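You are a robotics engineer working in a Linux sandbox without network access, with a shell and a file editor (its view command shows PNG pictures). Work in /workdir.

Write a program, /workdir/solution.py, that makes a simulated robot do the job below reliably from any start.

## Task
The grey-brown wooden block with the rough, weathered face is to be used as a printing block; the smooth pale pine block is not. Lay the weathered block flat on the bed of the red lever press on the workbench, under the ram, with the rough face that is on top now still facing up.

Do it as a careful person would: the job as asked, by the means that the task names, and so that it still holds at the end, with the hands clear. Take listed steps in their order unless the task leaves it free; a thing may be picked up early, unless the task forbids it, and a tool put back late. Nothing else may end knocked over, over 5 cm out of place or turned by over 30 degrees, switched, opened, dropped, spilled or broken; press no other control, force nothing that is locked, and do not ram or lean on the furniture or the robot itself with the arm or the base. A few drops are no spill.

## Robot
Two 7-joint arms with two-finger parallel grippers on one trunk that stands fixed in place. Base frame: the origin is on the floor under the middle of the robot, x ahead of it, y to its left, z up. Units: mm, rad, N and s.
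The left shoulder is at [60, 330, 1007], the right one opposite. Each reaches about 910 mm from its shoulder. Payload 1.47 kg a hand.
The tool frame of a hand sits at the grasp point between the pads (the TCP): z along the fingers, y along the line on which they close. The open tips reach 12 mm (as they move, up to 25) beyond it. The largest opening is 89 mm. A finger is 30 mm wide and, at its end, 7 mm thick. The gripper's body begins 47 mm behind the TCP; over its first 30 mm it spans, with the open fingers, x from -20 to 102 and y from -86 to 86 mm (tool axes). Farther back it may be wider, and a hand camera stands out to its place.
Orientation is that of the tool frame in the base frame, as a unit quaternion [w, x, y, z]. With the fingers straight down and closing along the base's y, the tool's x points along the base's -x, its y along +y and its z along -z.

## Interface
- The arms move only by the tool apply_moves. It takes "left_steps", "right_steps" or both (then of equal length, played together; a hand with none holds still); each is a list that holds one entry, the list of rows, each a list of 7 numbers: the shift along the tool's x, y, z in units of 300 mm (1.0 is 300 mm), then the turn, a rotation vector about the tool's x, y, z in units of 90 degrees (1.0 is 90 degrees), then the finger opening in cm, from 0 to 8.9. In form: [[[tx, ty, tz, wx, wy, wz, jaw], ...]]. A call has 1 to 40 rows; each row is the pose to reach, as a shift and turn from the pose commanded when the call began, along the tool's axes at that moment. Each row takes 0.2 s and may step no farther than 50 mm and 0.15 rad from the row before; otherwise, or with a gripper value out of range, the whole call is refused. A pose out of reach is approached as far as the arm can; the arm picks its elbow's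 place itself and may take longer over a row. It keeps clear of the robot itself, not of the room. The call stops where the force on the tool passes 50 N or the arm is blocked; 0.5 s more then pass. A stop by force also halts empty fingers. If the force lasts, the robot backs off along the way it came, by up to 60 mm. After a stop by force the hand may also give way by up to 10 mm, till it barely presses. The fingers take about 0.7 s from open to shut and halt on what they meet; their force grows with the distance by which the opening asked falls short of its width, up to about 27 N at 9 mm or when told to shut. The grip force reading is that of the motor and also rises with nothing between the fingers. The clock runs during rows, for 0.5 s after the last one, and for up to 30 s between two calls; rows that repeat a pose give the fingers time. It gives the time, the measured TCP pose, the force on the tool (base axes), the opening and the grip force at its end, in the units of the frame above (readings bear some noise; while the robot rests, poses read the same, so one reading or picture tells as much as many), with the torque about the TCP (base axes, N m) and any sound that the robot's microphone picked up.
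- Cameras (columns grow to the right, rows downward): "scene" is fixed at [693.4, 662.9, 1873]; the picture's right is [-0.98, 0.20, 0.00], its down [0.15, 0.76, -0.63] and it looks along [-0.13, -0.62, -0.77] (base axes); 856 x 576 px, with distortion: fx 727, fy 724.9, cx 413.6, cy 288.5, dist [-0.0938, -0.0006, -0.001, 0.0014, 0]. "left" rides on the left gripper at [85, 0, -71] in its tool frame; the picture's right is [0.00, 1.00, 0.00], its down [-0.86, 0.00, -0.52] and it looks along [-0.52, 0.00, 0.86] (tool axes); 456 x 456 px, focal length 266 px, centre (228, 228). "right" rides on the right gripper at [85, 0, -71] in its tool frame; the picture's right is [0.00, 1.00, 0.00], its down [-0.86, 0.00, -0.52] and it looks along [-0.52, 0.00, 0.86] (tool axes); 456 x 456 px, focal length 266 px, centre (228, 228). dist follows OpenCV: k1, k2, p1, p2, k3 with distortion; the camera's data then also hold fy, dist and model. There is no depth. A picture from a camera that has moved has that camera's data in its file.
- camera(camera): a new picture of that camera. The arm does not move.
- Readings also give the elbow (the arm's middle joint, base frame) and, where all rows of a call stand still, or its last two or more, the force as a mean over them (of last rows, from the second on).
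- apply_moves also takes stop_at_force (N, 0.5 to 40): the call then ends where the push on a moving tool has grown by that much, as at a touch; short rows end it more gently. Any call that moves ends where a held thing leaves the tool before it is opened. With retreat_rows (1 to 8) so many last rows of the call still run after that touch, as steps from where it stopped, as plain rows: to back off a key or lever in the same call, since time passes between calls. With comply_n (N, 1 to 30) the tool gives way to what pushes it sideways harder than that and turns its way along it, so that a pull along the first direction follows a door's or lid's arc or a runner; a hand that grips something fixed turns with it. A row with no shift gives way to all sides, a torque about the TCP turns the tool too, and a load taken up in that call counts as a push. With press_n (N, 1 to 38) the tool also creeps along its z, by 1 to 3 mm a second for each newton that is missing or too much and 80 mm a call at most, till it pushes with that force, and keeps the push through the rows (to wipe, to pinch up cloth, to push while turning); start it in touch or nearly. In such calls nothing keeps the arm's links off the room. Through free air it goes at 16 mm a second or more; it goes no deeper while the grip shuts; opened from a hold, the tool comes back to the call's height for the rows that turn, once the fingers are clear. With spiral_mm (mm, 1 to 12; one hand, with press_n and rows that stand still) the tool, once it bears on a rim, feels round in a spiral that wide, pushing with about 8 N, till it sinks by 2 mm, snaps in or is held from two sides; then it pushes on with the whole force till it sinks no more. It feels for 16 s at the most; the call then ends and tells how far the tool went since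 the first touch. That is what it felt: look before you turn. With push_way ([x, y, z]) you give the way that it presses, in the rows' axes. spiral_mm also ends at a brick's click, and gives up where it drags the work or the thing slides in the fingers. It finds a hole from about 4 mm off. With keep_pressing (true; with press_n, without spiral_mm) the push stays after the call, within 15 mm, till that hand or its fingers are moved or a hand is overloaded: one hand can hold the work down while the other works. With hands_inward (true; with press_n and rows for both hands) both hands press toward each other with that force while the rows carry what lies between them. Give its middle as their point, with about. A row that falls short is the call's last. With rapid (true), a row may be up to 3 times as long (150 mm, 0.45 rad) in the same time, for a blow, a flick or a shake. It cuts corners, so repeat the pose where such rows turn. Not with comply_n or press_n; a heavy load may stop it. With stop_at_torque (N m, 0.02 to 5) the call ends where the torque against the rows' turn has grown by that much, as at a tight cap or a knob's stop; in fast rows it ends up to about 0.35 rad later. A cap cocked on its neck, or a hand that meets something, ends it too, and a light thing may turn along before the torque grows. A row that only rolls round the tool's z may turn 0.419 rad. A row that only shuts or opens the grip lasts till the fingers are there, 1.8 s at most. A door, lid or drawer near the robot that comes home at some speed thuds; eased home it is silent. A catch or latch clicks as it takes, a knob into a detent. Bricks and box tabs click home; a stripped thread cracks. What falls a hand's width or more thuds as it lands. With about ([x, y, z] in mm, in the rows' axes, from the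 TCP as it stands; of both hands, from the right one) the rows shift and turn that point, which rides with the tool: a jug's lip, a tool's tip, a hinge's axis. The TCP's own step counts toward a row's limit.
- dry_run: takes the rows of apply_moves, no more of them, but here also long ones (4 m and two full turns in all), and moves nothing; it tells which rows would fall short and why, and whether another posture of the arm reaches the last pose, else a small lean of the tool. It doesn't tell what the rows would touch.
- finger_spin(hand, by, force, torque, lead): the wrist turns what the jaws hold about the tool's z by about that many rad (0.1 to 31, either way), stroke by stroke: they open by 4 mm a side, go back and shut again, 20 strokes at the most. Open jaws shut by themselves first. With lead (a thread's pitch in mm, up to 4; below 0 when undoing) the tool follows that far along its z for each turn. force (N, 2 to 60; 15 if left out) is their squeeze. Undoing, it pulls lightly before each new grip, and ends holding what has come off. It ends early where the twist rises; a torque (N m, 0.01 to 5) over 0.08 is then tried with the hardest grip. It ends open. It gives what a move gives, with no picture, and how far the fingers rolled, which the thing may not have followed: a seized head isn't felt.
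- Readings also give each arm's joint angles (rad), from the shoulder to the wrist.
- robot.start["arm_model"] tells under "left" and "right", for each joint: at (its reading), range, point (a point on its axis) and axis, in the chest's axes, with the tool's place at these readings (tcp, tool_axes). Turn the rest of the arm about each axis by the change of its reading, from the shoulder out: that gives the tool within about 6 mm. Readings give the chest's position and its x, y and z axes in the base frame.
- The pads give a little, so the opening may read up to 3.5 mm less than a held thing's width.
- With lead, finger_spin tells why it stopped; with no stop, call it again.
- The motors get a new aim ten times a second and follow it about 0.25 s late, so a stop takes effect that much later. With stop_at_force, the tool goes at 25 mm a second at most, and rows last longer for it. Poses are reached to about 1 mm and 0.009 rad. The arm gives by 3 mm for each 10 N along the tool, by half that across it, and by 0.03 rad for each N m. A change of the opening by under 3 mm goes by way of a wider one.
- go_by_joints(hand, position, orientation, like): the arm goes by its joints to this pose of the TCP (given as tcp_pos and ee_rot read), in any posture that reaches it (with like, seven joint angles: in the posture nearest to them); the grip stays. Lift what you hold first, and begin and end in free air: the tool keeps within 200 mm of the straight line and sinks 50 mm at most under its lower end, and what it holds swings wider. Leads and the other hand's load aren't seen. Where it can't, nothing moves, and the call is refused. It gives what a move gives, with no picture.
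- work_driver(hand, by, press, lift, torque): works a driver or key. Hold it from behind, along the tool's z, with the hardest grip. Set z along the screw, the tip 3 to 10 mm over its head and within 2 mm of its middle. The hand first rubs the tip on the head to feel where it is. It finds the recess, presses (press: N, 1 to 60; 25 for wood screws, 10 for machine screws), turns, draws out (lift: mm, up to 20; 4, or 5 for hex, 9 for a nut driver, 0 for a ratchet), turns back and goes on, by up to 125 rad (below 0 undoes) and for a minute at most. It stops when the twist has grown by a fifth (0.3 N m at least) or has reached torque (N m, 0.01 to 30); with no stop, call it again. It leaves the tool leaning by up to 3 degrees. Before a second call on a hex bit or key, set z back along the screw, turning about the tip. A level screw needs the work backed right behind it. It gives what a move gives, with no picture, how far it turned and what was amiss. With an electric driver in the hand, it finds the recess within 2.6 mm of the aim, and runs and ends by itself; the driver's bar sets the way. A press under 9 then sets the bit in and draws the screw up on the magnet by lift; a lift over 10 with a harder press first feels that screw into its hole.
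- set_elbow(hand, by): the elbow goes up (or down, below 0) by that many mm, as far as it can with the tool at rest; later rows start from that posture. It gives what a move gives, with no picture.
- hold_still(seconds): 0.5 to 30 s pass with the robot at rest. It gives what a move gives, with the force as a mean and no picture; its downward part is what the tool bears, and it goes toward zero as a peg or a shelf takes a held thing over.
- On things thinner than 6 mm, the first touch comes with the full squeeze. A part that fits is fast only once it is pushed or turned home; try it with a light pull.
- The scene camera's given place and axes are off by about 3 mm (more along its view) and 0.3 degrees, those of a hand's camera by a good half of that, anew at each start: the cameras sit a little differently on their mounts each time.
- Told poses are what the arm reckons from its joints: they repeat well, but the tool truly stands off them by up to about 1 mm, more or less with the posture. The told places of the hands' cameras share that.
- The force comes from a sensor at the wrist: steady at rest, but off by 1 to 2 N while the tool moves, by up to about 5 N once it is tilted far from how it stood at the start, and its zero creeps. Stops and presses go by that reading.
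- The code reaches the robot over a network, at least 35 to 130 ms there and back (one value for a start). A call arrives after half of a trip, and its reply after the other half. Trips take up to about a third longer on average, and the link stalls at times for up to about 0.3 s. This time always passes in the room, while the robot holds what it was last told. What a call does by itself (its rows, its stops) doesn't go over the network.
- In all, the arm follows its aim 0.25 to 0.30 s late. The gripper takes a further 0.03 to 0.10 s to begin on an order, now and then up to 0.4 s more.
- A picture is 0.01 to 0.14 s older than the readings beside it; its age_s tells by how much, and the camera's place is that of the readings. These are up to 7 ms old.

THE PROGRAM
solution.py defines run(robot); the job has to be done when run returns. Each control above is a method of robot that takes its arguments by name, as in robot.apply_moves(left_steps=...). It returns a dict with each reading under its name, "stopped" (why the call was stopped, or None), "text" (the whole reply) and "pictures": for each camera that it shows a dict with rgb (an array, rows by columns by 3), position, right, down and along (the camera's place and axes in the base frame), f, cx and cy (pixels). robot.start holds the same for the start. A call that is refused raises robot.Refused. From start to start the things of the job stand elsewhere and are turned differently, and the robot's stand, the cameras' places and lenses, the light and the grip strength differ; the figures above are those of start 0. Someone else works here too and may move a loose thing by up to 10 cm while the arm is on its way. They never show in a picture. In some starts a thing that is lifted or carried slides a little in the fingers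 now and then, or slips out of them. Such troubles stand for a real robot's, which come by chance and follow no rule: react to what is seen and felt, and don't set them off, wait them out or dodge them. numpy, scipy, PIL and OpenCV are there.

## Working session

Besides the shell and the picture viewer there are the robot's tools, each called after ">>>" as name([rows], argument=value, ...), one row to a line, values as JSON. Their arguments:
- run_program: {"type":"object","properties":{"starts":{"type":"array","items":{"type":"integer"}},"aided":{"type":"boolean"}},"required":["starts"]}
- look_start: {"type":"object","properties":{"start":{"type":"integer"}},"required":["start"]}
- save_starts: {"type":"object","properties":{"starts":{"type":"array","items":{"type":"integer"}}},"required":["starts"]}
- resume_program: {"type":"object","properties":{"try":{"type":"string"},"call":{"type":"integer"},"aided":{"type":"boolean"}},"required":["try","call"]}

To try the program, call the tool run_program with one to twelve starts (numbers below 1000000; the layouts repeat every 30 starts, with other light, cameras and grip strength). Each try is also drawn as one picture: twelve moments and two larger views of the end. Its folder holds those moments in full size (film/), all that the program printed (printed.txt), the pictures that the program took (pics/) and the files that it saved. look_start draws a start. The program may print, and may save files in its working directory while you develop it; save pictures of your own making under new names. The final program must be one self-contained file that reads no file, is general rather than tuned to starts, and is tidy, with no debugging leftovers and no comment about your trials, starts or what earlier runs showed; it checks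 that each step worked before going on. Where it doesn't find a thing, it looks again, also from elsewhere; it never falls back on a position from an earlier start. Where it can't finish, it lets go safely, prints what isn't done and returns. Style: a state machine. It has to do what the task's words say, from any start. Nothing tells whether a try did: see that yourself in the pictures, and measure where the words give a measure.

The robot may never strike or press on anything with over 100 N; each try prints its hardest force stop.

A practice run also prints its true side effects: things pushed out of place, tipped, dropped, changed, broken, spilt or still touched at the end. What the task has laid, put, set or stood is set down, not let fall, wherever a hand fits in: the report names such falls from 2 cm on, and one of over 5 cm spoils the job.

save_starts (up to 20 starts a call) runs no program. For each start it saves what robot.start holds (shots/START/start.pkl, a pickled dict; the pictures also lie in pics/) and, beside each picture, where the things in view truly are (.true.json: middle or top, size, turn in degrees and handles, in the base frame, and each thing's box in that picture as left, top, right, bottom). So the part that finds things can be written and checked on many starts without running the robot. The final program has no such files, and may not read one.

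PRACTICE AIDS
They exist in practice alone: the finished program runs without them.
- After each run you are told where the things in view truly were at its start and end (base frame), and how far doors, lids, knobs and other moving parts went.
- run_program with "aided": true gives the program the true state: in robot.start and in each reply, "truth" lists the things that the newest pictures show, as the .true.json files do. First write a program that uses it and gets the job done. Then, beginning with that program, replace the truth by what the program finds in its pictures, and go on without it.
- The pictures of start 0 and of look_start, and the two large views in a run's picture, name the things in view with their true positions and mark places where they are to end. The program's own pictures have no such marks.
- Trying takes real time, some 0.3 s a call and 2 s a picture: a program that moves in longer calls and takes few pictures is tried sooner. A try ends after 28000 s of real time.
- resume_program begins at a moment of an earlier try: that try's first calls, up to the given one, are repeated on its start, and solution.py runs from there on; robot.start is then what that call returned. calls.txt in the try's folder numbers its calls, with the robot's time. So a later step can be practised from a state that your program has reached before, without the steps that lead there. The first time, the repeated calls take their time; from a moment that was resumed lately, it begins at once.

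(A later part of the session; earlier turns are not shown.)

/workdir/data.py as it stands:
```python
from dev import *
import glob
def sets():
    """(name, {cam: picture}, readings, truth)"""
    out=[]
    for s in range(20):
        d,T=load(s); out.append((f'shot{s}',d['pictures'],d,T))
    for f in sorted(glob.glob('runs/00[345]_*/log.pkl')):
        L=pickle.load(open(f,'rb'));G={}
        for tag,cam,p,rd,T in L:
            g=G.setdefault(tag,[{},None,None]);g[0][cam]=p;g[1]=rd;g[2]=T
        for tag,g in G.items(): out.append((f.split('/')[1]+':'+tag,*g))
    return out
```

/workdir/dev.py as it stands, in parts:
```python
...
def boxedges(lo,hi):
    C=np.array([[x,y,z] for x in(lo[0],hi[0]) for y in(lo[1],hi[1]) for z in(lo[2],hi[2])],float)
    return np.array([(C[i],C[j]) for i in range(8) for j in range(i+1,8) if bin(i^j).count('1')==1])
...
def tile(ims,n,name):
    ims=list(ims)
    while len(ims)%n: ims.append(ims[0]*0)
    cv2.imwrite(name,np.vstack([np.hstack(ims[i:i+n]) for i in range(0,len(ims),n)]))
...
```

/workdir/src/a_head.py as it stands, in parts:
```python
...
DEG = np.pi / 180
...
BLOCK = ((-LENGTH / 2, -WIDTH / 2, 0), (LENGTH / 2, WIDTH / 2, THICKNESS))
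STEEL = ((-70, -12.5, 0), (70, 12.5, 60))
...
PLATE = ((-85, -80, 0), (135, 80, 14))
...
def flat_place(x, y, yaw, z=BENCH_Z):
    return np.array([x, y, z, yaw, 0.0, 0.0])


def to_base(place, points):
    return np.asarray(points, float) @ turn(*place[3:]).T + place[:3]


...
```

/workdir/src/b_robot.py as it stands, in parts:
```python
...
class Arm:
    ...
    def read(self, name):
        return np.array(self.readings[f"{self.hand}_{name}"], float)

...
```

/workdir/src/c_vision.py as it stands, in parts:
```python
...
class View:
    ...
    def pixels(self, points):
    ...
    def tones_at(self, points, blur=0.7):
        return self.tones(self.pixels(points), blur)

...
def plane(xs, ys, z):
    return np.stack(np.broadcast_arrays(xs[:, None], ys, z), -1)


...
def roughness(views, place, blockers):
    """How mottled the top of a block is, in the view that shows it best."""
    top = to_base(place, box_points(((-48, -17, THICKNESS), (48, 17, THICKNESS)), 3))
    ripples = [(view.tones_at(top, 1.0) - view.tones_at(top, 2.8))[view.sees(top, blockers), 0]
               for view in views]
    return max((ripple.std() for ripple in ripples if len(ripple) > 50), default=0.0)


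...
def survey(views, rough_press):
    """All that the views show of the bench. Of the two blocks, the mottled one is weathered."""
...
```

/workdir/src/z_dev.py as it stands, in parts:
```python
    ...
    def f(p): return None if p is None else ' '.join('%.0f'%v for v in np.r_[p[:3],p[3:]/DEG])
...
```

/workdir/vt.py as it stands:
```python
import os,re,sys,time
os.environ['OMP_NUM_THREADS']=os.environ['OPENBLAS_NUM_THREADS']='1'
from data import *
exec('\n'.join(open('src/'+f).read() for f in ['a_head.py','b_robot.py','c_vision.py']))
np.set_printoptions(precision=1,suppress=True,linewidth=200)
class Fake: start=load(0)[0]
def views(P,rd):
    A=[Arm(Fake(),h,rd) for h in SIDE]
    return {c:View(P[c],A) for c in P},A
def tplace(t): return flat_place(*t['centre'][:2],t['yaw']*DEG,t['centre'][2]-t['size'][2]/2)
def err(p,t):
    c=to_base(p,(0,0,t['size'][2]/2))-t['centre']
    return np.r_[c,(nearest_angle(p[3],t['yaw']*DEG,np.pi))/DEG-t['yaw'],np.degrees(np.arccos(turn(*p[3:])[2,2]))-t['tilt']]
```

>>> run_program(starts=[30,32,35,37,40,43], aided=true)

```text
start 30: the program ran to its end; ended at 139 s after 74 calls; force stops 0; side effects: none; picture: runs/006_start30/film.png
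truly, at the start (base frame, mm): weathered block middle [739.0, -180.0, 874.0], turned 70.0 degrees; arbor press bed top [770.0, 50.0, 890.0], turned -90.0 degrees; arbor press ram middle [770.0, 50.0, 1073.0], slid to -0.0 (shut 0.0, open 65.0); arbor press lever middle [769.0, 8.0, 1230.0], turned to -0.0 degrees (shut 0.0, open 80.0); vice jaw middle [583.0, -500.0, 937.0], slid to 0.0 (shut 0.0, open 33.0); vice handle middle [491.0, -500.0, 859.0], turned to 0.0 degrees (shut 0.0, open 1980.0)
truly, at the end (base frame, mm): weathered block middle [780.0, 50.0, 904.0], turned 0.0 degrees; arbor press bed top [770.0, 50.0, 890.0], turned -90.0 degrees; vice jaw middle [583.0, -500.0, 937.0], slid to 0.0 (shut 0.0, open 33.0); vice handle middle [491.0, -500.0, 859.0], turned to 0.0 degrees (shut 0.0, open 1980.0)
truly, parts that move: arbor press ram slides from 0 (shut) to 65 (open) mm: -0 at the start, -0 to -0 on the way, -0 at the end; arbor press lever turns from 0 (shut) to 80 (open) degrees: -0 at the start, -0 to -0 on the way, -0 at the end; vice jaw slides from 0 (shut) to 33 (open) mm: 0 at the start, 0 to 0 on the way, 0 at the end; vice handle turns from 0 (shut) to 1980 (open) degrees: 0 at the start, 0 to 0 on the way, 0 at the end; bearing drawer slides from 0 (shut) to 336 (open) mm: 0 at the start, 0 to 0 on the way, 0 at the end; plumbing drawer slides from 0 (shut) to 336 (open) mm: 0 at the start, 0 to 0 on the way, 0 at the end
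  10 survey block 737 -178 860 70 0 0 | true 739 -180 874 70 t0 768 49 860 0 0 0 st True pi False
Shift the block with the right hand.
  10 jaw 78.0 along 20 at 730 -197 889 -110 -24 to 649 -91 880 -180 -0 -0 4
  16 approach 738 -180 860 69 0 0 | true 739 -180 874 70 t0
  32 set_down 630 -90 889 -180 -24 gap 58.0 F [ 0.  -0.4  0.4] ): the force on the tool changed | true 649 -90 874 0 t0
  54 survey block 648 -89 860 0 0 0 | true 649 -90 874 0 t0
Lay the block with the right hand.
  54 jaw 78.0 along -34 at 614 -89 889 0 35 to 767 50 897 0 0 0 6
  60 approach 651 -91 860 0 0 0 | true 649 -90 874 0 t0
  78 set_down 733 50 919 1 35 gap 58.0 F [-1.4 -1.3  5. ]  | true 765 50 904 0 t0
  96 survey block 760 50 895 -1 -1 1 | true 765 50 904 0 t0
Lay the block with the left hand.
  96 jaw 78.0 along -44 at 715 50 924 -1 31 to 766 50 897 0 0 0 6
  102 approach 752 49 895 0 -1 1 | true 765 50 904 0 t0
  120 set_down 721 49 924 0 30 gap 58.0 F [-1.8  0.6  0.4] : the force on the tool changed  | true 780 50 904 0 t0
  139 survey block 774 50 895 -0 -1 1 | true 780 50 904 0 t0
Not done: the weathered block is not known to lie under the ram; no safe way to move it was found.

start 32: the program ran to its end; ended at 784 s after 455 calls; force stops 0; side effects: none; picture: runs/006_start32/film.png
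truly, at the start (base frame, mm): weathered block middle [560.0, 79.0, 874.0], turned 60.0 degrees; arbor press bed top [720.0, 100.0, 890.0], turned -90.0 degrees; steel block middle [570.0, -220.0, 890.0], turned 98.0 degrees; pine offcut middle [600.0, 280.0, 874.0], turned -180.0 degrees; arbor press ram middle [720.0, 100.0, 1073.0], slid to -0.0 (shut 0.0, open 65.0); arbor press lever middle [719.0, 58.0, 1230.0], turned to -0.0 degrees (shut 0.0, open 80.0); vice jaw middle [533.0, -450.0, 937.0], slid to 0.0 (shut 0.0, open 33.0); eyelet press lever middle [704.0, 558.0, 1118.0], turned to -0.0 degrees (shut 0.0, open 70.0)
truly, at the end (base frame, mm): weathered block middle [726.0, 98.0, 904.0], turned 0.0 degrees; arbor press bed top [720.0, 100.0, 890.0], turned -90.0 degrees; vice jaw middle [533.0, -450.0, 937.0], slid to 0.0 (shut 0.0, open 33.0); vice handle middle [441.0, -450.0, 859.0], turned to 0.0 degrees (shut 0.0, open 1980.0); steel block middle [570.0, -220.0, 890.0], turned 98.0 degrees; pine offcut middle [600.0, 280.0, 874.0], turned -180.0 degrees; arbor press ram middle [720.0, 100.0, 1073.0], slid to -0.0 (shut 0.0, open 65.0); eyelet press lever middle [704.0, 558.0, 1118.0], turned to -0.0 degrees (shut 0.0, open 70.0)
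truly, parts that move: arbor press ram slides from 0 (shut) to 65 (open) mm: -0 at the start, -0 to -0 on the way, -0 at the end; arbor press lever turns from 0 (shut) to 80 (open) degrees: -0 at the start, -0 to -0 on the way, -0 at the end; vice jaw slides from 0 (shut) to 33 (open) mm: 0 at the start, 0 to 0 on the way, 0 at the end; eyelet press lever turns from 0 (shut) to 70 (open) degrees: -0 at the start, -0 to -0 on the way, -0 at the end; bearing drawer slides from 0 (shut) to 336 (open) mm: 0 at the start, 0 to 0 on the way, 0 at the end; plumbing drawer slides from 0 (shut) to 336 (open) mm: 0 at the start, 0 to 0 on the way, 0 at the end; vice handle turns from 0 (shut) to 1980 (open) degrees: 0 at the start, 0 to 0 on the way, 0 at the end
 t0
Lay the block with the left hand.
  513 jaw 69.0 along -34 at 686 99 924 -1 36 to 717 98 897 0 0 0 6
  517 approach 717 102 895 1 -1 1 | true 725 99 904 0 t0
  534 set_down 684 98 924 0 36 gap 58.1 F [ 0.4  0.4 -0.8] : the force on the tool changed  | true 727 99 904 0 t0
  552 survey block 723 98 895 -0 -1 1 | true 727 99 904 0 t0
Lay the block with the left hand.
  552 jaw 69.0 along -34 at 689 98 924 -0 36 to 717 98 897 0 0 0 6
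  556 approach 721 102 895 1 -1 1 | true 727 99 904 0 t0
  573 set_down 684 99 924 0 36 gap 58.1 F [-0.6  0.7 -1.1] : the force on the tool changed  | true 725 99 904 0 t0
  590 survey block 720 98 896 -1 -1 1 | true 725 99 904 0 t0
Lay the block with the left hand.
  590 jaw 69.0 along -34 at 686 99 925 -1 36 to 717 99 897 0 0 0 6
  594 approach 717 96 896 -1 -1 1 | true 725 99 904 0 t0
  610 set_down 684 98 924 0 35 gap 58.1 F [-0.5  1.2  0. ] : the force on the tool changed  | true 728 99 904 1 t1
  628 survey block 723 97 895 0 -0 1 | true 727 98 904 1 t0
Lay the block with the left hand.
  628 jaw 69.0 along -34 at 688 97 925 0 35 to 717 98 897 0 0 0 6
  632 approach 719 96 895 0 -0 1 | true 727 98 904 1 t0
  648 set_down 684 98 924 0 35 gap 58.1 F [-0.3  0.7 -0.9] : the force on the tool changed  | true 727 99 904 1 t0
  664 survey block 721 98 896 -0 -1 1 | true 726 99 904 1 t0
Lay the block with the left hand.
  664 jaw 69.0 along -34 at 687 98 924 -0 36 to 717 99 897 0 0 0 6
  669 approach 719 96 896 -1 -1 1 | true 726 99 904 1 t0
  686 set_down 683 99 924 0 36 gap 58.1 F [ 0.4  0.5 -1. ] : the force on the tool changed  | true 726 100 904 1 t0
  704 survey block 721 99 895 -0 -0 1 | true 726 100 904 0 t0
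Lay the block with the left hand.
  704 jaw 69.0 along -34 at 687 99 924 -0 35 to 717 98 897 0 0 0 6
  709 approach 721 99 895 -0 -0 1 | true 726 100 904 0 t0
  726 set_down 683 99 924 0 36 gap 58.1 F [ 0.4  0.6 -1.2] : the force on the tool changed  | true 723 99 904 0 t0
  744 survey block 718 99 895 -0 -1 1 | true 723 99 904 0 t0
Lay the block with the left hand.
  744 jaw 69.0 along -34 at 684 99 924 -0 36 to 717 98 897 0 0 0 6
  749 approach 716 102 895 1 -1 1 | true 723 99 904 0 t0
  767 set_down 683 97 925 0 36 gap 58.1 F [-0.6  1.2 -0.8] : the force on the tool changed  | true 726 98 904 0 t0
  784 survey block 720 98 895 -1 -0 1 | true 726 98 904 0 t0
  784 jaw 69.0 along -34 at 682 101 924 1 36 to 717 98 897 0 0 0 6
Not done: the weathered block is not known to lie under the ram; too many attempts failed.

start 35: the program ran to its end; ended at 175 s after 97 calls; force stops 0; side effects: none; picture: runs/006_start35/film.png
truly, at the start (base frame, mm): weathered block middle [617.0, -265.0, 874.0], turned -90.0 degrees; arbor press bed top [720.0, 50.0, 890.0], turned -90.0 degrees; arbor press ram middle [720.0, 50.0, 1073.0], slid to -0.0 (shut 0.0, open 65.0); arbor press lever middle [719.0, 8.0, 1230.0], turned to -0.0 degrees (shut 0.0, open 80.0); steel block middle [688.0, -270.0, 890.0], turned 98.0 degrees; vice jaw middle [533.0, -500.0, 937.0], slid to 0.0 (shut 0.0, open 33.0); vice handle middle [441.0, -500.0, 859.0], turned to 0.0 degrees (shut 0.0, open 1980.0); pine offcut middle [718.0, 230.0, 874.0], turned -180.0 degrees
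truly, at the end (base frame, mm): weathered block middle [716.0, 49.0, 904.0], turned 1.0 degrees; arbor press bed top [720.0, 50.0, 890.0], turned -90.0 degrees; vice jaw middle [533.0, -500.0, 937.0], slid to 0.0 (shut 0.0, open 33.0); vice handle middle [441.0, -500.0, 859.0], turned to 0.0 degrees (shut 0.0, open 1980.0); eyelet press lever middle [704.0, 508.0, 1118.0], turned to -0.0 degrees (shut 0.0, open 70.0); steel block middle [690.0, -269.0, 890.0], turned 96.0 degrees
truly, parts that move: arbor press ram slides from 0 (shut) to 65 (open) mm: -0 at the start, -0 to -0 on the way, -0 at the end; arbor press lever turns from 0 (shut) to 80 (open) degrees: -0 at the start, -0 to -0 on the way, -0 at the end; vice jaw slides from 0 (shut) to 33 (open) mm: 0 at the start, 0 to 0 on the way, 0 at the end; vice handle turns from 0 (shut) to 1980 (open) degrees: 0 at the start, 0 to 0 on the way, 0 at the end; eyelet press lever turns from 0 (shut) to 70 (open) degrees: -0 at the start, -0 to -0 on the way, -0 at the end; bearing drawer slides from 0 (shut) to 336 (open) mm: 0 at the start, 0 to 0 on the way, 0 at the end; brush drawer slides from 0 (shut) to 336 (open) mm: 0 at the start, 0 to 0 on the way, 0 at the end; plumbing drawer slides from 0 (shut) to 336 (open) mm: 0 at the start, 0 to 0 on the way, 0 at the end
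  10 survey block 617 -262 860 90 0 0 | true 617 -265 874 -90 t0 718 48 860 0 0 0 st False pi True
Lay the block with the right hand.
  10 jaw 78.0 along -34 at 616 -228 889 -90 35 to 716 48 897 0 0 0 6
  16 approach 617 -267 860 90 0 0 | true 617 -265 874 -90 t0
The fingers met something on their way down.
  19 grip 617 -232 908 -90 35 gap 78.1 F [ 0.3 -0.6  1.6] d): the force on the tool change | true 617 -265 874 -90 t0
  34 survey block 617 -262 860 90 0 0 | true 617 -265 874 -90 t0
Lay the block with the right hand.
  34 jaw 78.0 along -34 at 617 -228 889 -90 35 to 716 48 897 0 0 0 6
  39 approach 617 -266 860 90 0 0 | true 617 -265 874 -90 t0
The fingers met something on their way down.
  42 grip 617 -231 907 -90 35 gap 78.1 F [ 0.5 -1.   1.7] d): the force on the tool change | true 617 -265 874 -90 t0
  57 survey block 616 -262 860 90 0 0 | true 617 -265 874 -90 t0
Lay the block with the right hand.
  57 jaw 78.0 along -34 at 616 -228 889 -90 35 to 716 47 897 0 0 0 6
  62 approach 616 -268 860 90 0 0 | true 617 -265 874 -90 t0
The fingers met something on their way down.
  65 grip 616 -234 907 -90 35 gap 78.1 F [ 0.6 -0.5  0.2] d): the force on the tool change | true 617 -265 874 -90 t0
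  81 survey block 616 -262 860 90 0 0 | true 617 -265 874 -90 t0
Lay the block with the right hand.
  81 jaw 78.0 along -34 at 617 -228 889 -90 35 to 716 48 897 0 0 0 6
  86 approach 617 -266 860 90 0 0 | true 617 -265 874 -90 t0
The fingers met something on their way down.
  89 grip 617 -231 907 -90 35 gap 78.1 F [-0.3 -1.4  1.5] d): the force on the tool change | true 617 -265 874 -90 t0
  106 survey block 617 -263 860 90 0 0 | true 617 -265 874 -90 t0
Draw the block with the right hand.
  106 jaw 14.0 along None at 625 -264 916 -5 15 to 577 -263 860 90 0 0 2
  110 approach 615 -266 860 90 0 0 | true 617 -265 874 -90 t0
  117 draw 586 -263 916 -5 15 gap 14.0 F [3.2 0.1 7.2]  | true 581 -261 874 -92 t0
  131 survey block 579 -258 860 88 0 0 | true 579 -261 874 -92 t0
Lay the block with the right hand.
  131 jaw 78.0 along -44 at 580 -214 889 -92 30 to 716 48 897 0 0 0 6
  135 approach 577 -263 860 87 0 0 | true 579 -261 874 -92 t0
  157 set_down 672 48 919 0 30 gap 58.0 F [-2.2 -0.6  5.3]  | true 716 49 905 1 t1
  175 survey block 714 48 890 1 0 0 | true 716 49 904 1 t0
Done: the weathered block lies flat on the bed, under the ram.

start 37: the program ran to its end; ended at 172 s after 89 calls; force stops 0; side effects: none; picture: runs/006_start37/film.png
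truly, at the start (base frame, mm): weathered block middle [819.0, -173.0, 874.0], turned -66.0 degrees; arbor press bed top [770.0, 50.0, 890.0], turned -90.0 degrees; arbor press ram middle [770.0, 50.0, 1073.0], slid to -0.0 (shut 0.0, open 65.0); steel block middle [712.0, -270.0, 890.0], turned 98.0 degrees; vice jaw middle [583.0, -500.0, 937.0], slid to 0.0 (shut 0.0, open 33.0); arbor press lever middle [769.0, 8.0, 1230.0], turned to -0.0 degrees (shut 0.0, open 80.0); vice handle middle [491.0, -500.0, 859.0], turned to 0.0 degrees (shut 0.0, open 1980.0); pine offcut middle [742.0, 230.0, 874.0], turned -180.0 degrees
truly, at the end (base frame, mm): weathered block middle [772.0, 49.0, 904.0], turned 1.0 degrees; arbor press bed top [770.0, 50.0, 890.0], turned -90.0 degrees; vice jaw middle [583.0, -500.0, 937.0], slid to 0.0 (shut 0.0, open 33.0); vice handle middle [491.0, -500.0, 859.0], turned to 0.0 degrees (shut 0.0, open 1980.0)
truly, parts that move: arbor press ram slides from 0 (shut) to 65 (open) mm: -0 at the start, -0 to -0 on the way, -0 at the end; vice jaw slides from 0 (shut) to 33 (open) mm: 0 at the start, 0 to 0 on the way, 0 at the end; arbor press lever turns from 0 (shut) to 80 (open) degrees: -0 at the start, -0 to -0 on the way, -0 at the end; vice handle turns from 0 (shut) to 1980 (open) degrees: 0 at the start, 0 to 0 on the way, 0 at the end; bearing drawer slides from 0 (shut) to 336 (open) mm: 0 at the start, 0 to 0 on the way, 0 at the end; plumbing drawer slides from 0 (shut) to 336 (open) mm: 0 at the start, 0 to 0 on the way, 0 at the end
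  10 survey block 816 -171 860 114 0 0 | true 819 -173 874 -66 t0 768 48 860 0 0 0 st True pi True
Draw the block with the right hand.
  10 jaw 14.0 along None at 815 -170 917 -23 35 to 741 -144 860 114 0 0 2
  16 approach 820 -172 860 114 0 0 | true 819 -173 874 -66 t0
  24 draw 742 -144 917 -23 35 gap 13.7 F [ 5.1 -1.   8. ]  | true 744 -145 874 -63 t0
  42 survey block 739 -144 860 117 0 0 | true 742 -144 874 -63 t0
Shift the block with the right hand.
  42 jaw 78.0 along 0 at 739 -144 889 -63 35 to 647 -92 880 0 0 0 4
  48 approach 743 -145 860 117 0 0 | true 742 -144 874 -63 t0
  64 set_down 648 -92 888 0 35 gap 58.1 F [1.6 0.1 4.8]  | true 646 -92 874 0 t0
  83 survey block 644 -95 860 1 0 0 | true 646 -92 874 0 t0
Lay the block with the right hand.
  83 jaw 78.0 along -34 at 610 -95 889 1 35 to 766 48 897 0 0 0 6
  88 approach 647 -92 860 1 0 0 | true 646 -92 874 0 t0
  107 set_down 732 49 919 0 35 gap 58.1 F [1.7 0.2 4.5]  | true 764 50 904 0 t0
  128 survey block 758 48 894 0 1 1 | true 764 50 904 0 t0
Lay the block with the left hand.
  128 jaw 69.0 along -34 at 724 48 924 0 34 to 766 48 897 0 0 0 6
  134 approach 758 49 894 0 1 1 | true 764 50 904 0 t0
  152 set_down 733 48 924 0 36 gap 58.1 F [0.2 1.3 0.7] : the force on the tool changed  | true 772 49 904 1 t0
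  172 survey block 770 50 890 1 0 0 | true 772 49 904 1 t0
Done: the weathered block lies flat on the bed, under the ram.

start 40: the program ran to its end; ended at 761 s after 445 calls; force stops 0; side effects: none; picture: runs/006_start40/film.png
truly, at the start (base frame, mm): weathered block middle [755.0, -29.0, 874.0], turned -19.0 degrees; arbor press bed top [720.0, 150.0, 890.0], turned -90.0 degrees; vice jaw middle [533.0, -400.0, 937.0], slid to 0.0 (shut 0.0, open 33.0); arbor press lever middle [719.0, 108.0, 1230.0], turned to -0.0 degrees (shut 0.0, open 80.0); arbor press ram middle [720.0, 150.0, 1073.0], slid to -0.0 (shut 0.0, open 65.0); vice handle middle [441.0, -400.0, 859.0], turned to 0.0 degrees (shut 0.0, open 1980.0); steel block middle [677.0, -170.0, 890.0], turned 98.0 degrees
truly, at the end (base frame, mm): weathered block middle [723.0, 150.0, 904.0], turned 1.0 degrees; arbor press bed top [720.0, 150.0, 890.0], turned -90.0 degrees; vice jaw middle [533.0, -400.0, 937.0], slid to 0.0 (shut 0.0, open 33.0); vice handle middle [441.0, -400.0, 859.0], turned to 0.0 degrees (shut 0.0, open 1980.0); arbor press ram middle [720.0, 150.0, 1073.0], slid to -0.0 (shut 0.0, open 65.0); arbor press lever middle [719.0, 108.0, 1230.0], turned to -0.0 degrees (shut 0.0, open 80.0)
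truly, parts that move: vice jaw slides from 0 (shut) to 33 (open) mm: 0 at the start, 0 to 0 on the way, 0 at the end; arbor press lever turns from 0 (shut) to 80 (open) degrees: -0 at the start, -0 to -0 on the way, -0 at the end; arbor press ram slides from 0 (shut) to 65 (open) mm: -0 at the start, -0 to -0 on the way, -0 at the end; vice handle turns from 0 (shut) to 1980 (open) degrees: 0 at the start, 0 to 0 on the way, 0 at the end; bearing drawer slides from 0 (shut) to 336 (open) mm: 0 at the start, 0 to 0 on the way, 0 at the end; plumbing drawer slides from 0 (shut) to 336 (open) mm: 0 at the start, 0 to 0 on the way, 0 at the end
long -34 at 683 150 925 -0 36 to 717 150 897 0 0 0 6
  490 approach 718 150 896 -0 -1 0 | true 723 150 904 1 t0
  507 set_down 684 150 926 0 35 gap 58.0 F [-0.7  0.1  1.2] : the force on the tool changed  | true 724 150 904 1 t0
  523 survey block 718 151 897 -0 -1 1 | true 724 150 904 1 t0
Lay the block with the left hand.
  523 jaw 69.0 along -34 at 684 151 926 -0 36 to 718 150 897 0 0 0 6
  528 approach 718 151 897 -0 -1 1 | true 724 150 904 1 t0
  545 set_down 684 150 926 0 36 gap 58.0 F [-0.3  0.1  0.9] : the force on the tool changed  | true 725 150 904 1 t0
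  564 survey block 720 152 897 -0 -1 1 | true 725 150 904 1 t0
Lay the block with the left hand.
  564 jaw 69.0 along -34 at 686 152 926 -0 36 to 718 150 897 0 0 0 6
  568 approach 720 152 897 -0 -1 1 | true 725 150 904 1 t0
  586 set_down 685 150 925 0 36 gap 58.0 F [-0.3 -0.1  0.7] : the force on the tool changed  | true 724 150 904 0 t0
  604 survey block 719 151 896 -0 -1 0 | true 724 150 904 0 t0
Lay the block with the left hand.
  604 jaw 69.0 along -34 at 685 151 925 -0 36 to 718 150 897 0 0 0 6
  608 approach 717 151 896 -0 -1 0 | true 724 150 904 0 t0
  626 set_down 684 150 925 0 36 gap 58.0 F [ 0.2 -0.1  1. ] : the force on the tool changed  | true 726 150 904 1 t0
  642 survey block 719 152 895 -0 -0 1 | true 725 151 904 1 t0
Lay the block with the left hand.
  642 jaw 69.0 along -34 at 685 151 924 -0 35 to 717 150 897 0 0 0 6
  647 approach 720 152 895 1 -0 1 | true 725 151 904 1 t0
  665 set_down 683 149 926 0 35 gap 58.0 F [-0.3  0.4  0.9] : the force on the tool changed  | true 722 149 904 0 t0
  682 survey block 718 150 897 -1 -1 1 | true 722 149 904 0 t0
Lay the block with the left hand.
  682 jaw 69.0 along -34 at 683 150 926 -1 36 to 718 150 897 0 0 0 6
  686 approach 718 150 897 -1 -1 1 | true 722 149 904 0 t0
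  703 set_down 685 150 925 0 36 gap 58.0 F [0.6 0.  1.2] : the force on the tool changed  | true 724 150 904 0 t0
  721 survey block 719 151 896 -1 -1 0 | true 724 150 904 0 t0
Lay the block with the left hand.
  721 jaw 69.0 along -34 at 684 151 925 -1 36 to 718 150 897 0 0 0 6
  726 approach 719 151 896 -1 -1 0 | true 724 150 904 0 t0
  743 set_down 684 150 926 0 36 gap 58.0 F [-0.4  0.1  1.4] : the force on the tool changed  | true 723 150 904 1 t0
  761 survey block 718 151 897 -0 -1 0 | true 723 150 904 1 t0
  761 jaw 69.0 along -34 at 684 151 925 -1 36 to 718 150 897 0 0 0 6
Not done: the weathered block is not known to lie under the ram; too many attempts failed.

start 43: the program ran to its end; ended at 752 s after 444 calls; force stops 0; side effects: none; picture: runs/006_start43/film.png
truly, at the start (base frame, mm): weathered block middle [761.0, -124.0, 874.0], turned -132.0 degrees; arbor press bed top [720.0, 100.0, 890.0], turned -90.0 degrees; arbor press ram middle [720.0, 100.0, 1073.0], slid to -0.0 (shut 0.0, open 65.0); steel block middle [620.0, -175.0, 890.0], turned 98.0 degrees; arbor press lever middle [719.0, 58.0, 1230.0], turned to -0.0 degrees (shut 0.0, open 80.0); vice jaw middle [533.0, -450.0, 937.0], slid to 0.0 (shut 0.0, open 33.0); vice handle middle [441.0, -450.0, 859.0], turned to 0.0 degrees (shut 0.0, open 1980.0); pine offcut middle [650.0, 325.0, 874.0], turned 180.0 degrees
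truly, at the end (base frame, mm): weathered block middle [727.0, 100.0, 904.0], turned -179.0 degrees; arbor press bed top [720.0, 100.0, 890.0], turned -90.0 degrees; vice jaw middle [533.0, -450.0, 937.0], slid to 0.0 (shut 0.0, open 33.0); vice handle middle [441.0, -450.0, 859.0], turned to 0.0 degrees (shut 0.0, open 1980.0); steel block middle [620.0, -175.0, 890.0], turned 98.0 degrees; pine offcut middle [650.0, 325.0, 874.0], turned 180.0 degrees; arbor press ram middle [720.0, 100.0, 1073.0], slid to -0.0 (shut 0.0, open 65.0); eyelet press lever middle [705.0, 558.0, 1118.0], turned to -0.0 degrees (shut 0.0, open 70.0)
truly, parts that move: arbor press ram slides from 0 (shut) to 65 (open) mm: -0 at the start, -0 to -0 on the way, -0 at the end; arbor press lever turns from 0 (shut) to 80 (open) degrees: -0 at the start, -0 to -0 on the way, -0 at the end; vice jaw slides from 0 (shut) to 33 (open) mm: 0 at the start, 0 to 0 on the way, 0 at the end; vice handle turns from 0 (shut) to 1980 (open) degrees: 0 at the start, 0 to 0 on the way, 0 at the end; bearing drawer slides from 0 (shut) to 336 (open) mm: 0 at the start, 0 to 0 on the way, 0 at the end; plumbing drawer slides from 0 (shut) to 336 (open) mm: 0 at the start, 0 to 0 on the way, 0 at the end; eyelet press lever turns from 0 (shut) to 70 (open) degrees: -0 at the start, -0 to -0 on the way, -0 at the end; brush drawer slides from 0 (shut) to 336 (open) mm: 0 at the start, 0 to 0 on the way, 0 at the end
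  487 approach 717 96 896 0 -1 1 | true 726 99 904 180 t0
  506 set_down 683 100 924 0 36 gap 58.1 F [ 0.  -0.7  0.6] : the force on the tool changed  | true 727 100 904 -180 t0
  522 survey block 723 100 895 -0 -1 1 | true 727 100 904 -180 t0
Lay the block with the left hand.
  522 jaw 69.0 along -34 at 688 100 924 -0 36 to 718 99 897 0 0 0 6
  526 approach 719 97 895 0 -1 1 | true 727 100 904 -180 t0
  543 set_down 684 99 924 0 36 gap 58.1 F [-0.5 -0.3  0.6] : the force on the tool changed  | true 727 100 904 -179 t0
  559 survey block 722 100 895 -0 -1 1 | true 727 100 904 -179 t0
Lay the block with the left hand.
  559 jaw 69.0 along -34 at 688 100 924 -0 36 to 718 100 897 0 0 0 6
  563 approach 722 100 895 -0 -1 1 | true 727 100 904 -179 t0
  580 set_down 684 100 924 -0 36 gap 58.1 F [-0.2 -0.5  0.8] : the force on the tool changed  | true 723 100 904 -180 t0
  596 survey block 720 100 895 -1 -1 1 | true 723 100 904 -180 t0
Lay the block with the left hand.
  596 jaw 69.0 along -34 at 685 100 924 -1 36 to 717 100 897 0 0 0 6
  601 approach 720 100 895 -1 -1 1 | true 723 100 904 -180 t0
  618 set_down 684 100 924 0 36 gap 58.1 F [-0.2 -0.1  0.3] : the force on the tool changed  | true 723 100 904 -179 t0
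  635 survey block 719 101 895 0 -1 1 | true 723 100 904 -179 t0
Lay the block with the left hand.
  635 jaw 69.0 along -34 at 685 100 923 0 36 to 719 100 897 -0 0 0 6
  640 approach 715 102 895 2 -1 1 | true 723 100 904 -179 t0
  658 set_down 685 100 924 -0 36 gap 58.1 F [ 0.1 -0.9  0.4] : the force on the tool changed  | true 728 100 904 180 t0
  675 survey block 723 100 895 -1 -1 1 | true 728 100 904 180 t0
Lay the block with the left hand.
  675 jaw 69.0 along -34 at 688 101 924 -1 36 to 717 100 897 0 0 0 6
  680 approach 723 100 895 -1 -1 1 | true 728 100 904 180 t0
  698 set_down 683 100 925 0 36 gap 58.1 F [-1.   0.2  0.7] : the force on the tool changed  | true 722 100 904 -180 t0
  714 survey block 718 101 895 -0 -1 1 | true 722 100 904 -180 t0
Lay the block with the left hand.
  714 jaw 69.0 along -34 at 684 100 924 -0 36 to 718 100 897 0 0 0 6
  718 approach 713 98 895 -0 -1 1 | true 722 100 904 -180 t0
  736 set_down 684 99 923 1 36 gap 58.1 F [ 0.2 -0.5  0.4] : the force on the tool changed  | true 728 100 904 -179 t0
  752 survey block 723 100 895 -0 -1 1 | true 727 100 904 -179 t0
  752 jaw 69.0 along -34 at 679 98 924 -0 36 to 718 100 897 0 0 0 6
Not done: the weathered block is not known to lie under the ram; too many attempts failed.
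```

```bash
cd /workdir && sed -n 40,50p runs/006_start30/calls.txt | cut -c1-260; sed -i "s/def sets():/def sets(pat='00[345]_*',shots=True):/; s/for s in range(20):/for s in range(20*shots):/; s#'runs/00\[345\]_\*/log.pkl'#f'runs/{pat}/log.pkl'#" data.py && python - <<'EOF'
s=open('/workdir/data.py').read()
s=s.replace("            g=G.setdefault(tag,","            while tag in G and cam in G[tag][0]: tag+='+'\n            g=G.setdefault(tag,")
s=s.replace("    out=[]\n","").replace("out.append((f'shot{s}',d['pictures'],d,T))","yield (f'shot{s}',d['pictures'],d,T)").replace("out.append((f.split('/')[1]+':'+tag,*g))","yield (f.split('/')[1]+':'+tag,*g)").replace("    return out\n","")
open('/workdir/data.py','w').write(s)
EOF
cat > v6.py <<'EOF'
import vt
from vt import *
pat=sys.argv[1];sel=sys.argv[2] if len(sys.argv)>2 else '';vt.DEBUG='-d' in sys.argv;ims=[]
for name,P,rd,T in sets(pat,False):
    if 'survey' not in name or not re.search(sel,name): continue
    V,A=views(P,rd);X,Y,_=T['arbor press bed']['top'];H=[V['left'],V['right']]
    t=time.time();w=survey(H,flat_place(X+4,Y-3,0))
    print(name[4:],w.press[:2]-(X,Y),round(w.press[3]/DEG,1),'edge',round(w.edge-X+200),'vice',w.vice is not None and w.vice[:2]-(X-100,Y-550),*[(err(p,T[n])[[0,1,2,3,4] if 'wea' in n else [0,1,3]] if n in T else p[:2]) if p is not None else None for p,n in((w.block,'weathered block'),(w.steel,'steel block'),(w.pine,'pine offcut'))],*['%.3f'%roughness(H,p,[]) for p in(w.block,w.pine) if p is not None])
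    if vt.DEBUG:
        for v in H:
            im=cv2.resize(v.picture['rgb'][:320,:,::-1],None,fx=2,fy=2,interpolation=cv2.INTER_CUBIC)
            for p,b in((w.block,BLOCK),(w.steel,STEEL),(w.pine,BLOCK),(w.press,PLATE)):
                if p is not None:
                    for e in (v.pixels(to_base(p,boxedges(*b)))*2+.5)*16: cv2.line(im,tuple(e[0].astype(int)),tuple(e[1].astype(int)),(0,255,0),1,cv2.LINE_AA,4)
            ims.append(im)
if ims: tile(ims,2,'pics/a.png')
EOF
python v6.py '006_start3[05]' 'survey2$|30:survey18' -d
```

```text
40 75.4 s apply_moves
41 75.5 s camera
42 77.5 s apply_moves
43 79.2 s apply_moves
44 81.5 s apply_moves
45 84.7 s apply_moves
46 87.0 s apply_moves
47 89.0 s apply_moves
48 89.1 s camera
49 89.3 s camera
50 94.2 s apply_moves
       [ 823.5 -266.2  860. ] [99.4  0.   0. ] sup 0.83 sharp 1.48 like 0.61 vis 2.00 rough 0.069
       [ 823.6 -266.3  860. ] [99.4  0.   0. ] sup 0.83 sharp 1.48 like 0.61 vis 2.00 rough 0.069
       [ 823.6 -266.3  860. ] [99.5  0.   0. ] sup 0.83 sharp 1.48 like 0.61 vis 2.00 rough 0.069
       [ 736.7 -177.7  860. ] [69.6  0.   0. ] sup 0.87 sharp 1.43 like 0.73 vis 2.00 rough 0.038
       [ 736.4 -180.6  860. ] [69.8  0.   0. ] sup 0.74 sharp 1.32 like 0.72 vis 2.00 rough 0.038
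       [ 736.8 -177.7  860. ] [69.6  0.   0. ] sup 0.87 sharp 1.43 like 0.73 vis 2.00 rough 0.038
       [ 718.1 -136.4  860. ] [156.9   0.    0. ] sup 0.33 sharp 0.70 like 0.39 vis 2.00 rough 0.068
       [ 725.9 -208.1  860. ] [69.6  0.   0. ] sup 0.60 sharp 0.93 like 0.55 vis 2.00 rough 0.056
start30:survey2 [-1.9 -0.5] 0.3 edge -1 vice [-5.3 29.7] [-2.3  2.3  0.  -0.4  0. ] [-3.5  3.8  1.4] None 0.038
       [ 824.1 -266.2  860. ] [99.3  0.   0. ] sup 0.85 sharp 1.48 like 0.59 vis 2.00 rough 0.049
       [ 824.1 -266.2  860. ] [99.3  0.   0. ] sup 0.85 sharp 1.48 like 0.59 vis 2.00 rough 0.049
       [ 824.1 -266.2  860. ] [99.3  0.   0. ] sup 0.85 sharp 1.48 like 0.59 vis 2.00 rough 0.049
       [ 824.1 -266.2  860. ] [99.3  0.   0. ] sup 0.85 sharp 1.48 like 0.59 vis 2.00 rough 0.049
       [ 824.1 -266.2  860. ] [99.3  0.   0. ] sup 0.87 sharp 1.48 like 0.59 vis 2.00 rough 0.049
       [760.5 283.9 860. ] [58.2  0.   0. ] sup 0.52 sharp 0.65 like 0.16 vis 1.00 rough 0.041
       [759.7  50.  894.8] [-0.5 -0.6  0.8] sup 0.91 sharp 2.07 like 0.79 vis 1.96 rough 0.052
       [759.8  50.  894.8] [-0.6 -0.7  0.9] sup 0.91 sharp 2.07 like 0.79 vis 1.96 rough 0.053
       [759.8  50.  894.7] [-0.5 -0.7  0.7] sup 0.91 sharp 2.07 like 0.79 vis 1.96 rough 0.053
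start30:survey18 [-1.9 -0.4] 0.3 edge -1 vice [-6.9 28.9] [-5.4 -0.2  4.8 -0.5  1. ] [-2.9  3.8  1.3] None 0.052
       [715.1 227.  860. ] [0.8 0.  0. ] sup 0.67 sharp 1.48 like 0.71 vis 1.09 rough 0.009
       [ 616.5 -262.   860. ] [90.1  0.   0. ] sup 0.73 sharp 1.42 like 0.85 vis 1.49 rough 0.047
       [ 616.6 -246.8  860. ] [89.9  0.   0. ] sup 0.67 sharp 1.14 like 0.72 vis 1.63 rough 0.082
       [ 616.3 -232.6  860. ] [90.6  0.   0. ] sup 0.57 sharp 0.96 like 0.61 vis 1.75 rough 0.079
       [ 608.7 -264.   860. ] [106.   0.   0.] sup 0.35 sharp 0.86 like 0.74 vis 1.40 rough 0.071
       [852.5  43.7 862.7] [-12.3   3.2   9.3] sup 0.68 sharp 1.52 like 0.00 vis 0.32 rough 0.082
       [851.9  39.1 864.3] [-13.2   5.8   2.6] sup 0.54 sharp 1.08 like 0.00 vis 0.36 rough 0.079
       [853.6  45.1 869.4] [-9.3  8.8 18.1] sup 0.26 sharp 1.16 like 0.00 vis 0.36 rough 0.096
start35:survey2 [-1.8 -2.3] 0.4 edge -1 vice [ 2.8 92.4] [-0.5  3.   0.   0.1  0. ] None [-2.9 -3.   0.8] 0.047 0.009
```

View /workdir/pics/a.png

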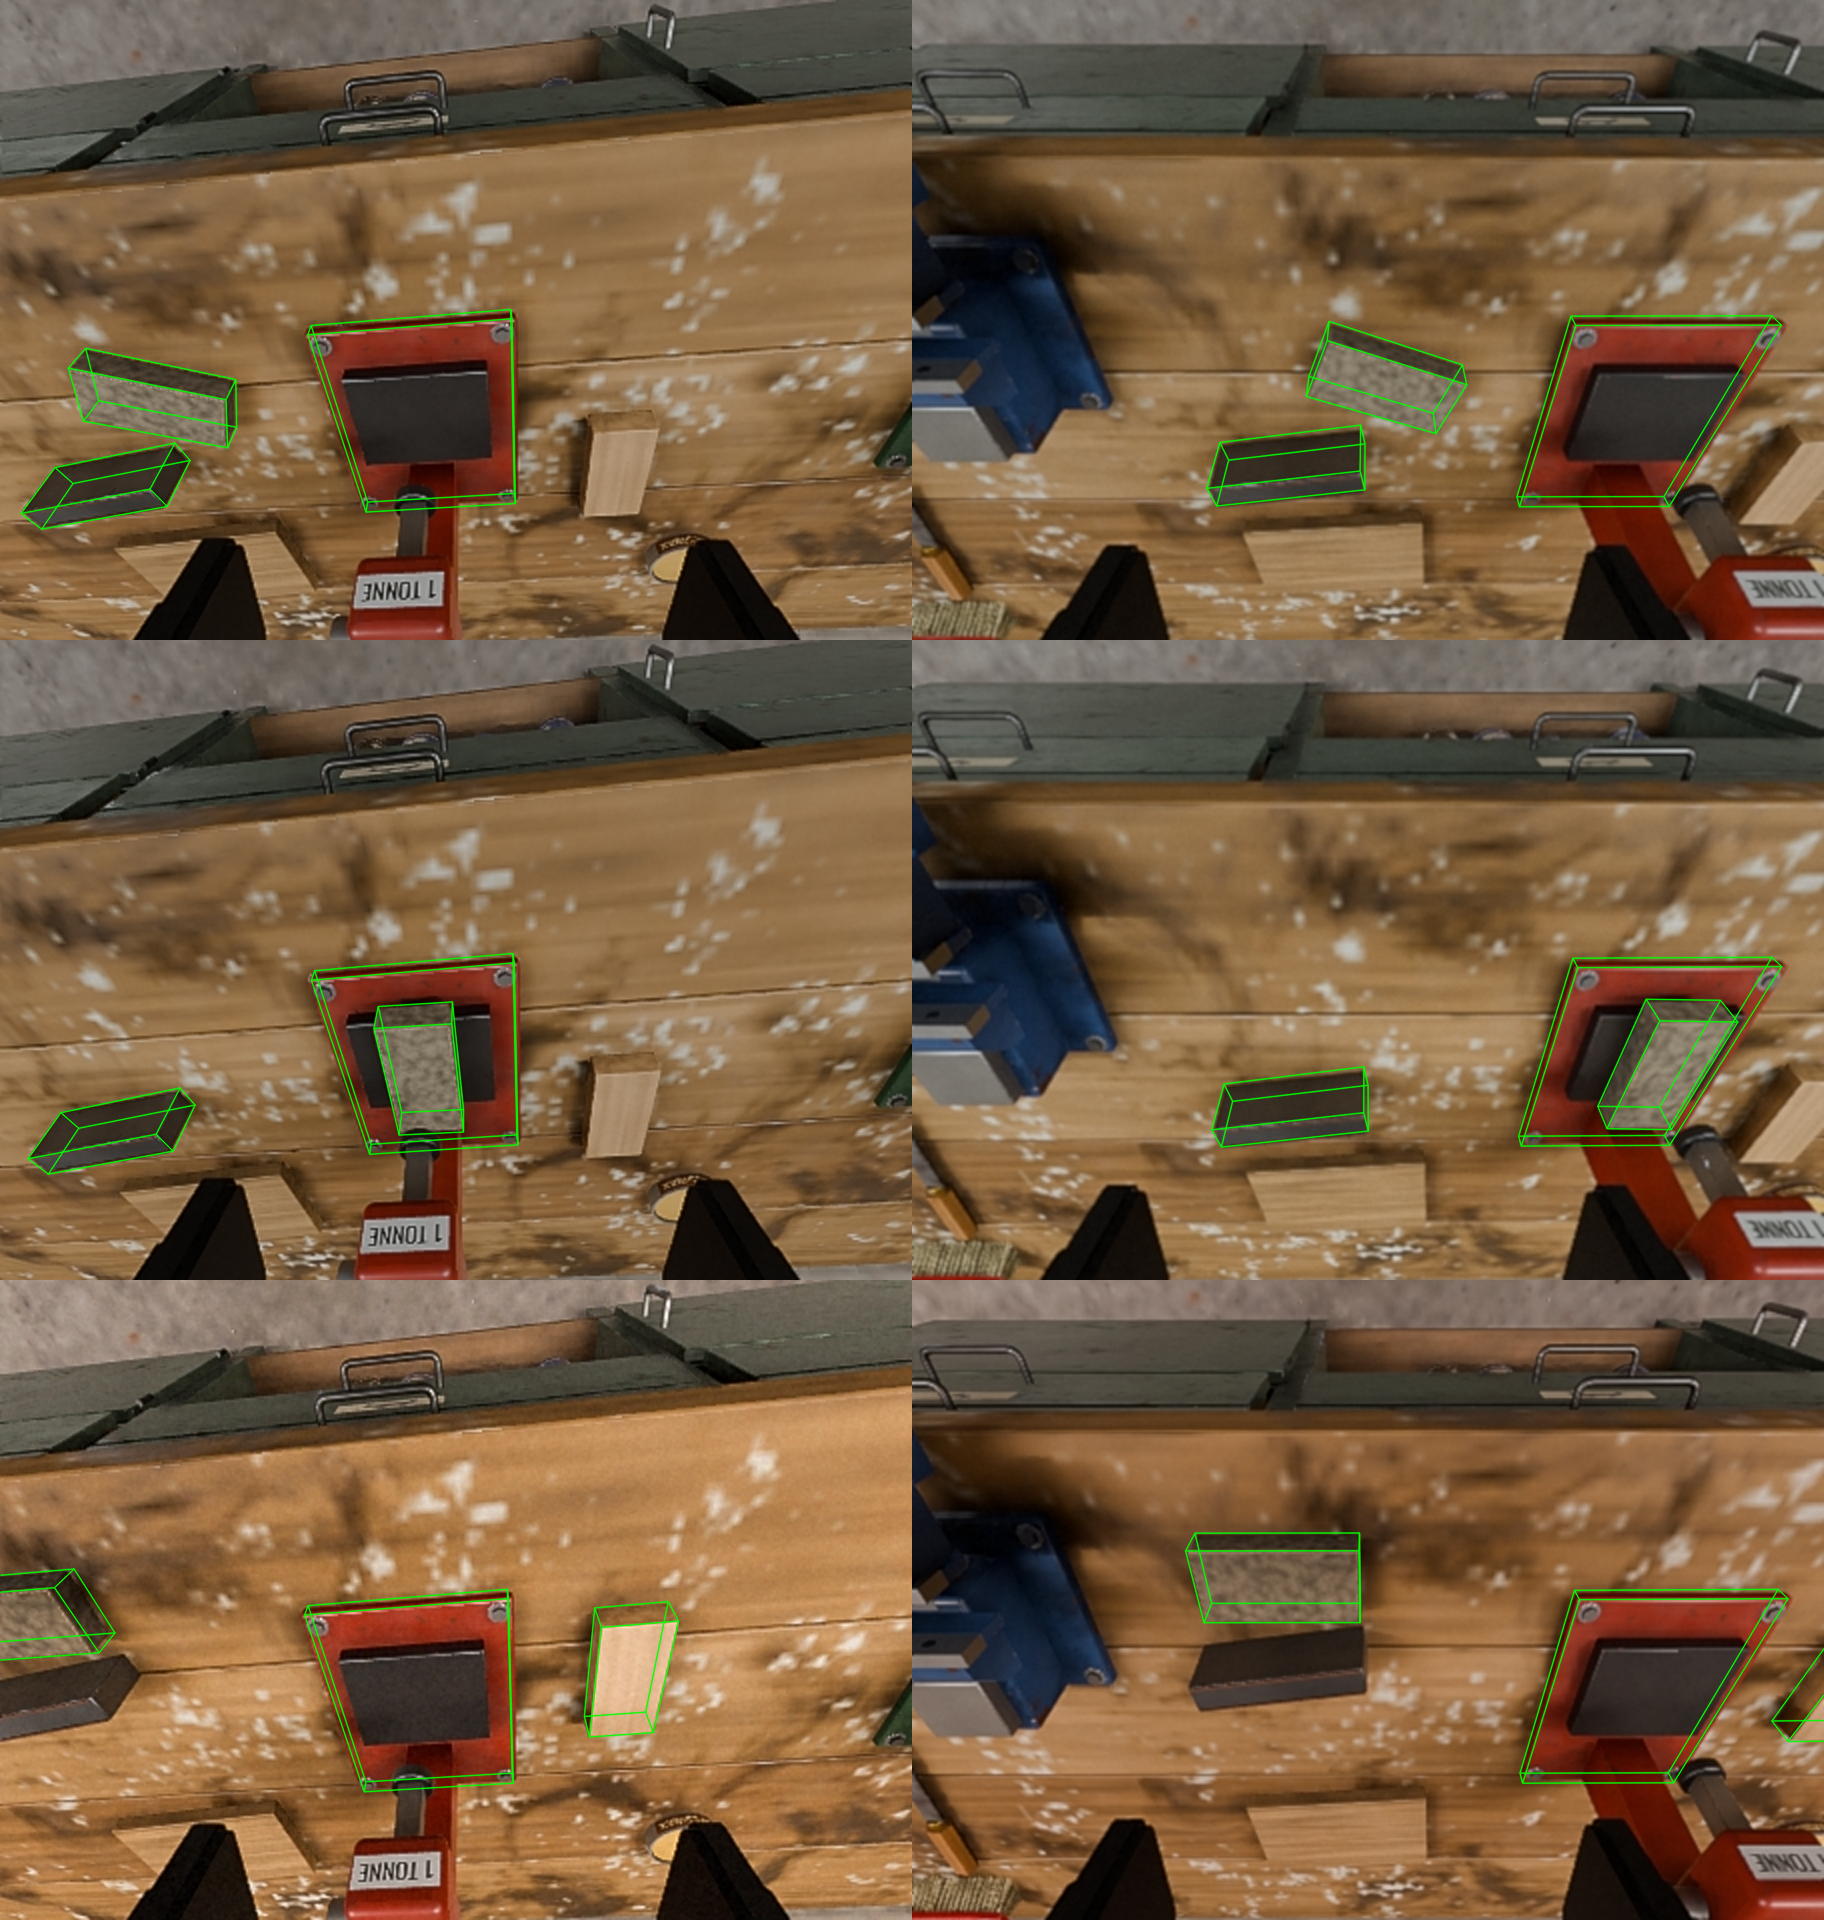

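```bash
cd /workdir && cat > v3.py <<'EOF'
from vt import *
D=[]
for name,P,rd,T in sets('00[3456]_*',False):
    if not('survey' in name and (name[:3]=='003' or name.endswith('y2')) or name in('005_start124:out','005_start34:out','005_start94:out','005_start4:out','005_start4:in','005_start94:in','005_start124:in')): continue
    V,A=views(P,rd);X,Y,_=T['arbor press bed']['top']
    v=V['left' if 'survey' in name else 'right'];pr=flat_place(X,Y,0)
    if name.endswith('in'): continue
    # profiles of redness across the plate and along it
    def cross(pts,c,val):
        r=v.tones_at(pts)[...,1].mean(1);g=np.gradient(r);out=[]
        for x in val:
            m=np.abs(c-x)<12;w=np.abs(g[m])**3;out.append((c[m]*w).sum()/w.sum())
        return np.array(out)
    c=np.arange(-110,160,.5)
    py=cross(np.swapaxes(plane(X+np.arange(-45,20,4.),Y+c,874),0,1),c,(-83,83));by=cross(np.swapaxes(plane(X+np.arange(-40,20,4.),Y+c,890),0,1),c,(-60,60))
    px=cross(plane(X+c,Y+np.arange(-40,40,4.),860),c,(-85,));bx=cross(plane(X+c,Y+np.arange(-40,40,4.),874),c,(-50,));bx2=cross(plane(X+c,Y+np.arange(30,50,2.),890),c,(50,));px2=cross(plane(X+c,Y+np.arange(42,56,2.),874),c,(135,))
    D.append(np.r_[np.diff(py),np.diff(by),px-bx-50,bx2-bx,px2-bx-50,bx]);
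D=np.array(D);print(D[-12:]);print(np.median(D,0))
EOF
python v3.py
```

```text
[[168.3 119.  -86.7  91.7 123.5 -44.9]
 [169.4 118.4 -87.9  90.2 123.4 -42. ]
 [165.1 121.5 -83.1  96.4 127.  -48.6]
 [166.7 121.2 -84.   96.7 128.9 -45.4]
 [166.6 119.9 -83.6  97.7 130.5 -47.4]
 [167.4 120.6 -83.9  98.  130.5 -45. ]
 [167.2 120.1 -86.8  90.9 123.2 -46.9]
 [168.1 118.5 -86.6  91.9 124.2 -45.7]
 [167.6 118.  -87.2  91.  123.5 -44.8]
 [168.3 118.5 -86.9  92.1 123.7 -45.5]
 [167.5 120.3 -87.2  91.3 123.  -43.9]
 [167.5 117.9 -88.1  89.9 123.1 -45.9]]
[167.3 118.8 -87.1  91.2 123.5 -45.5]
```

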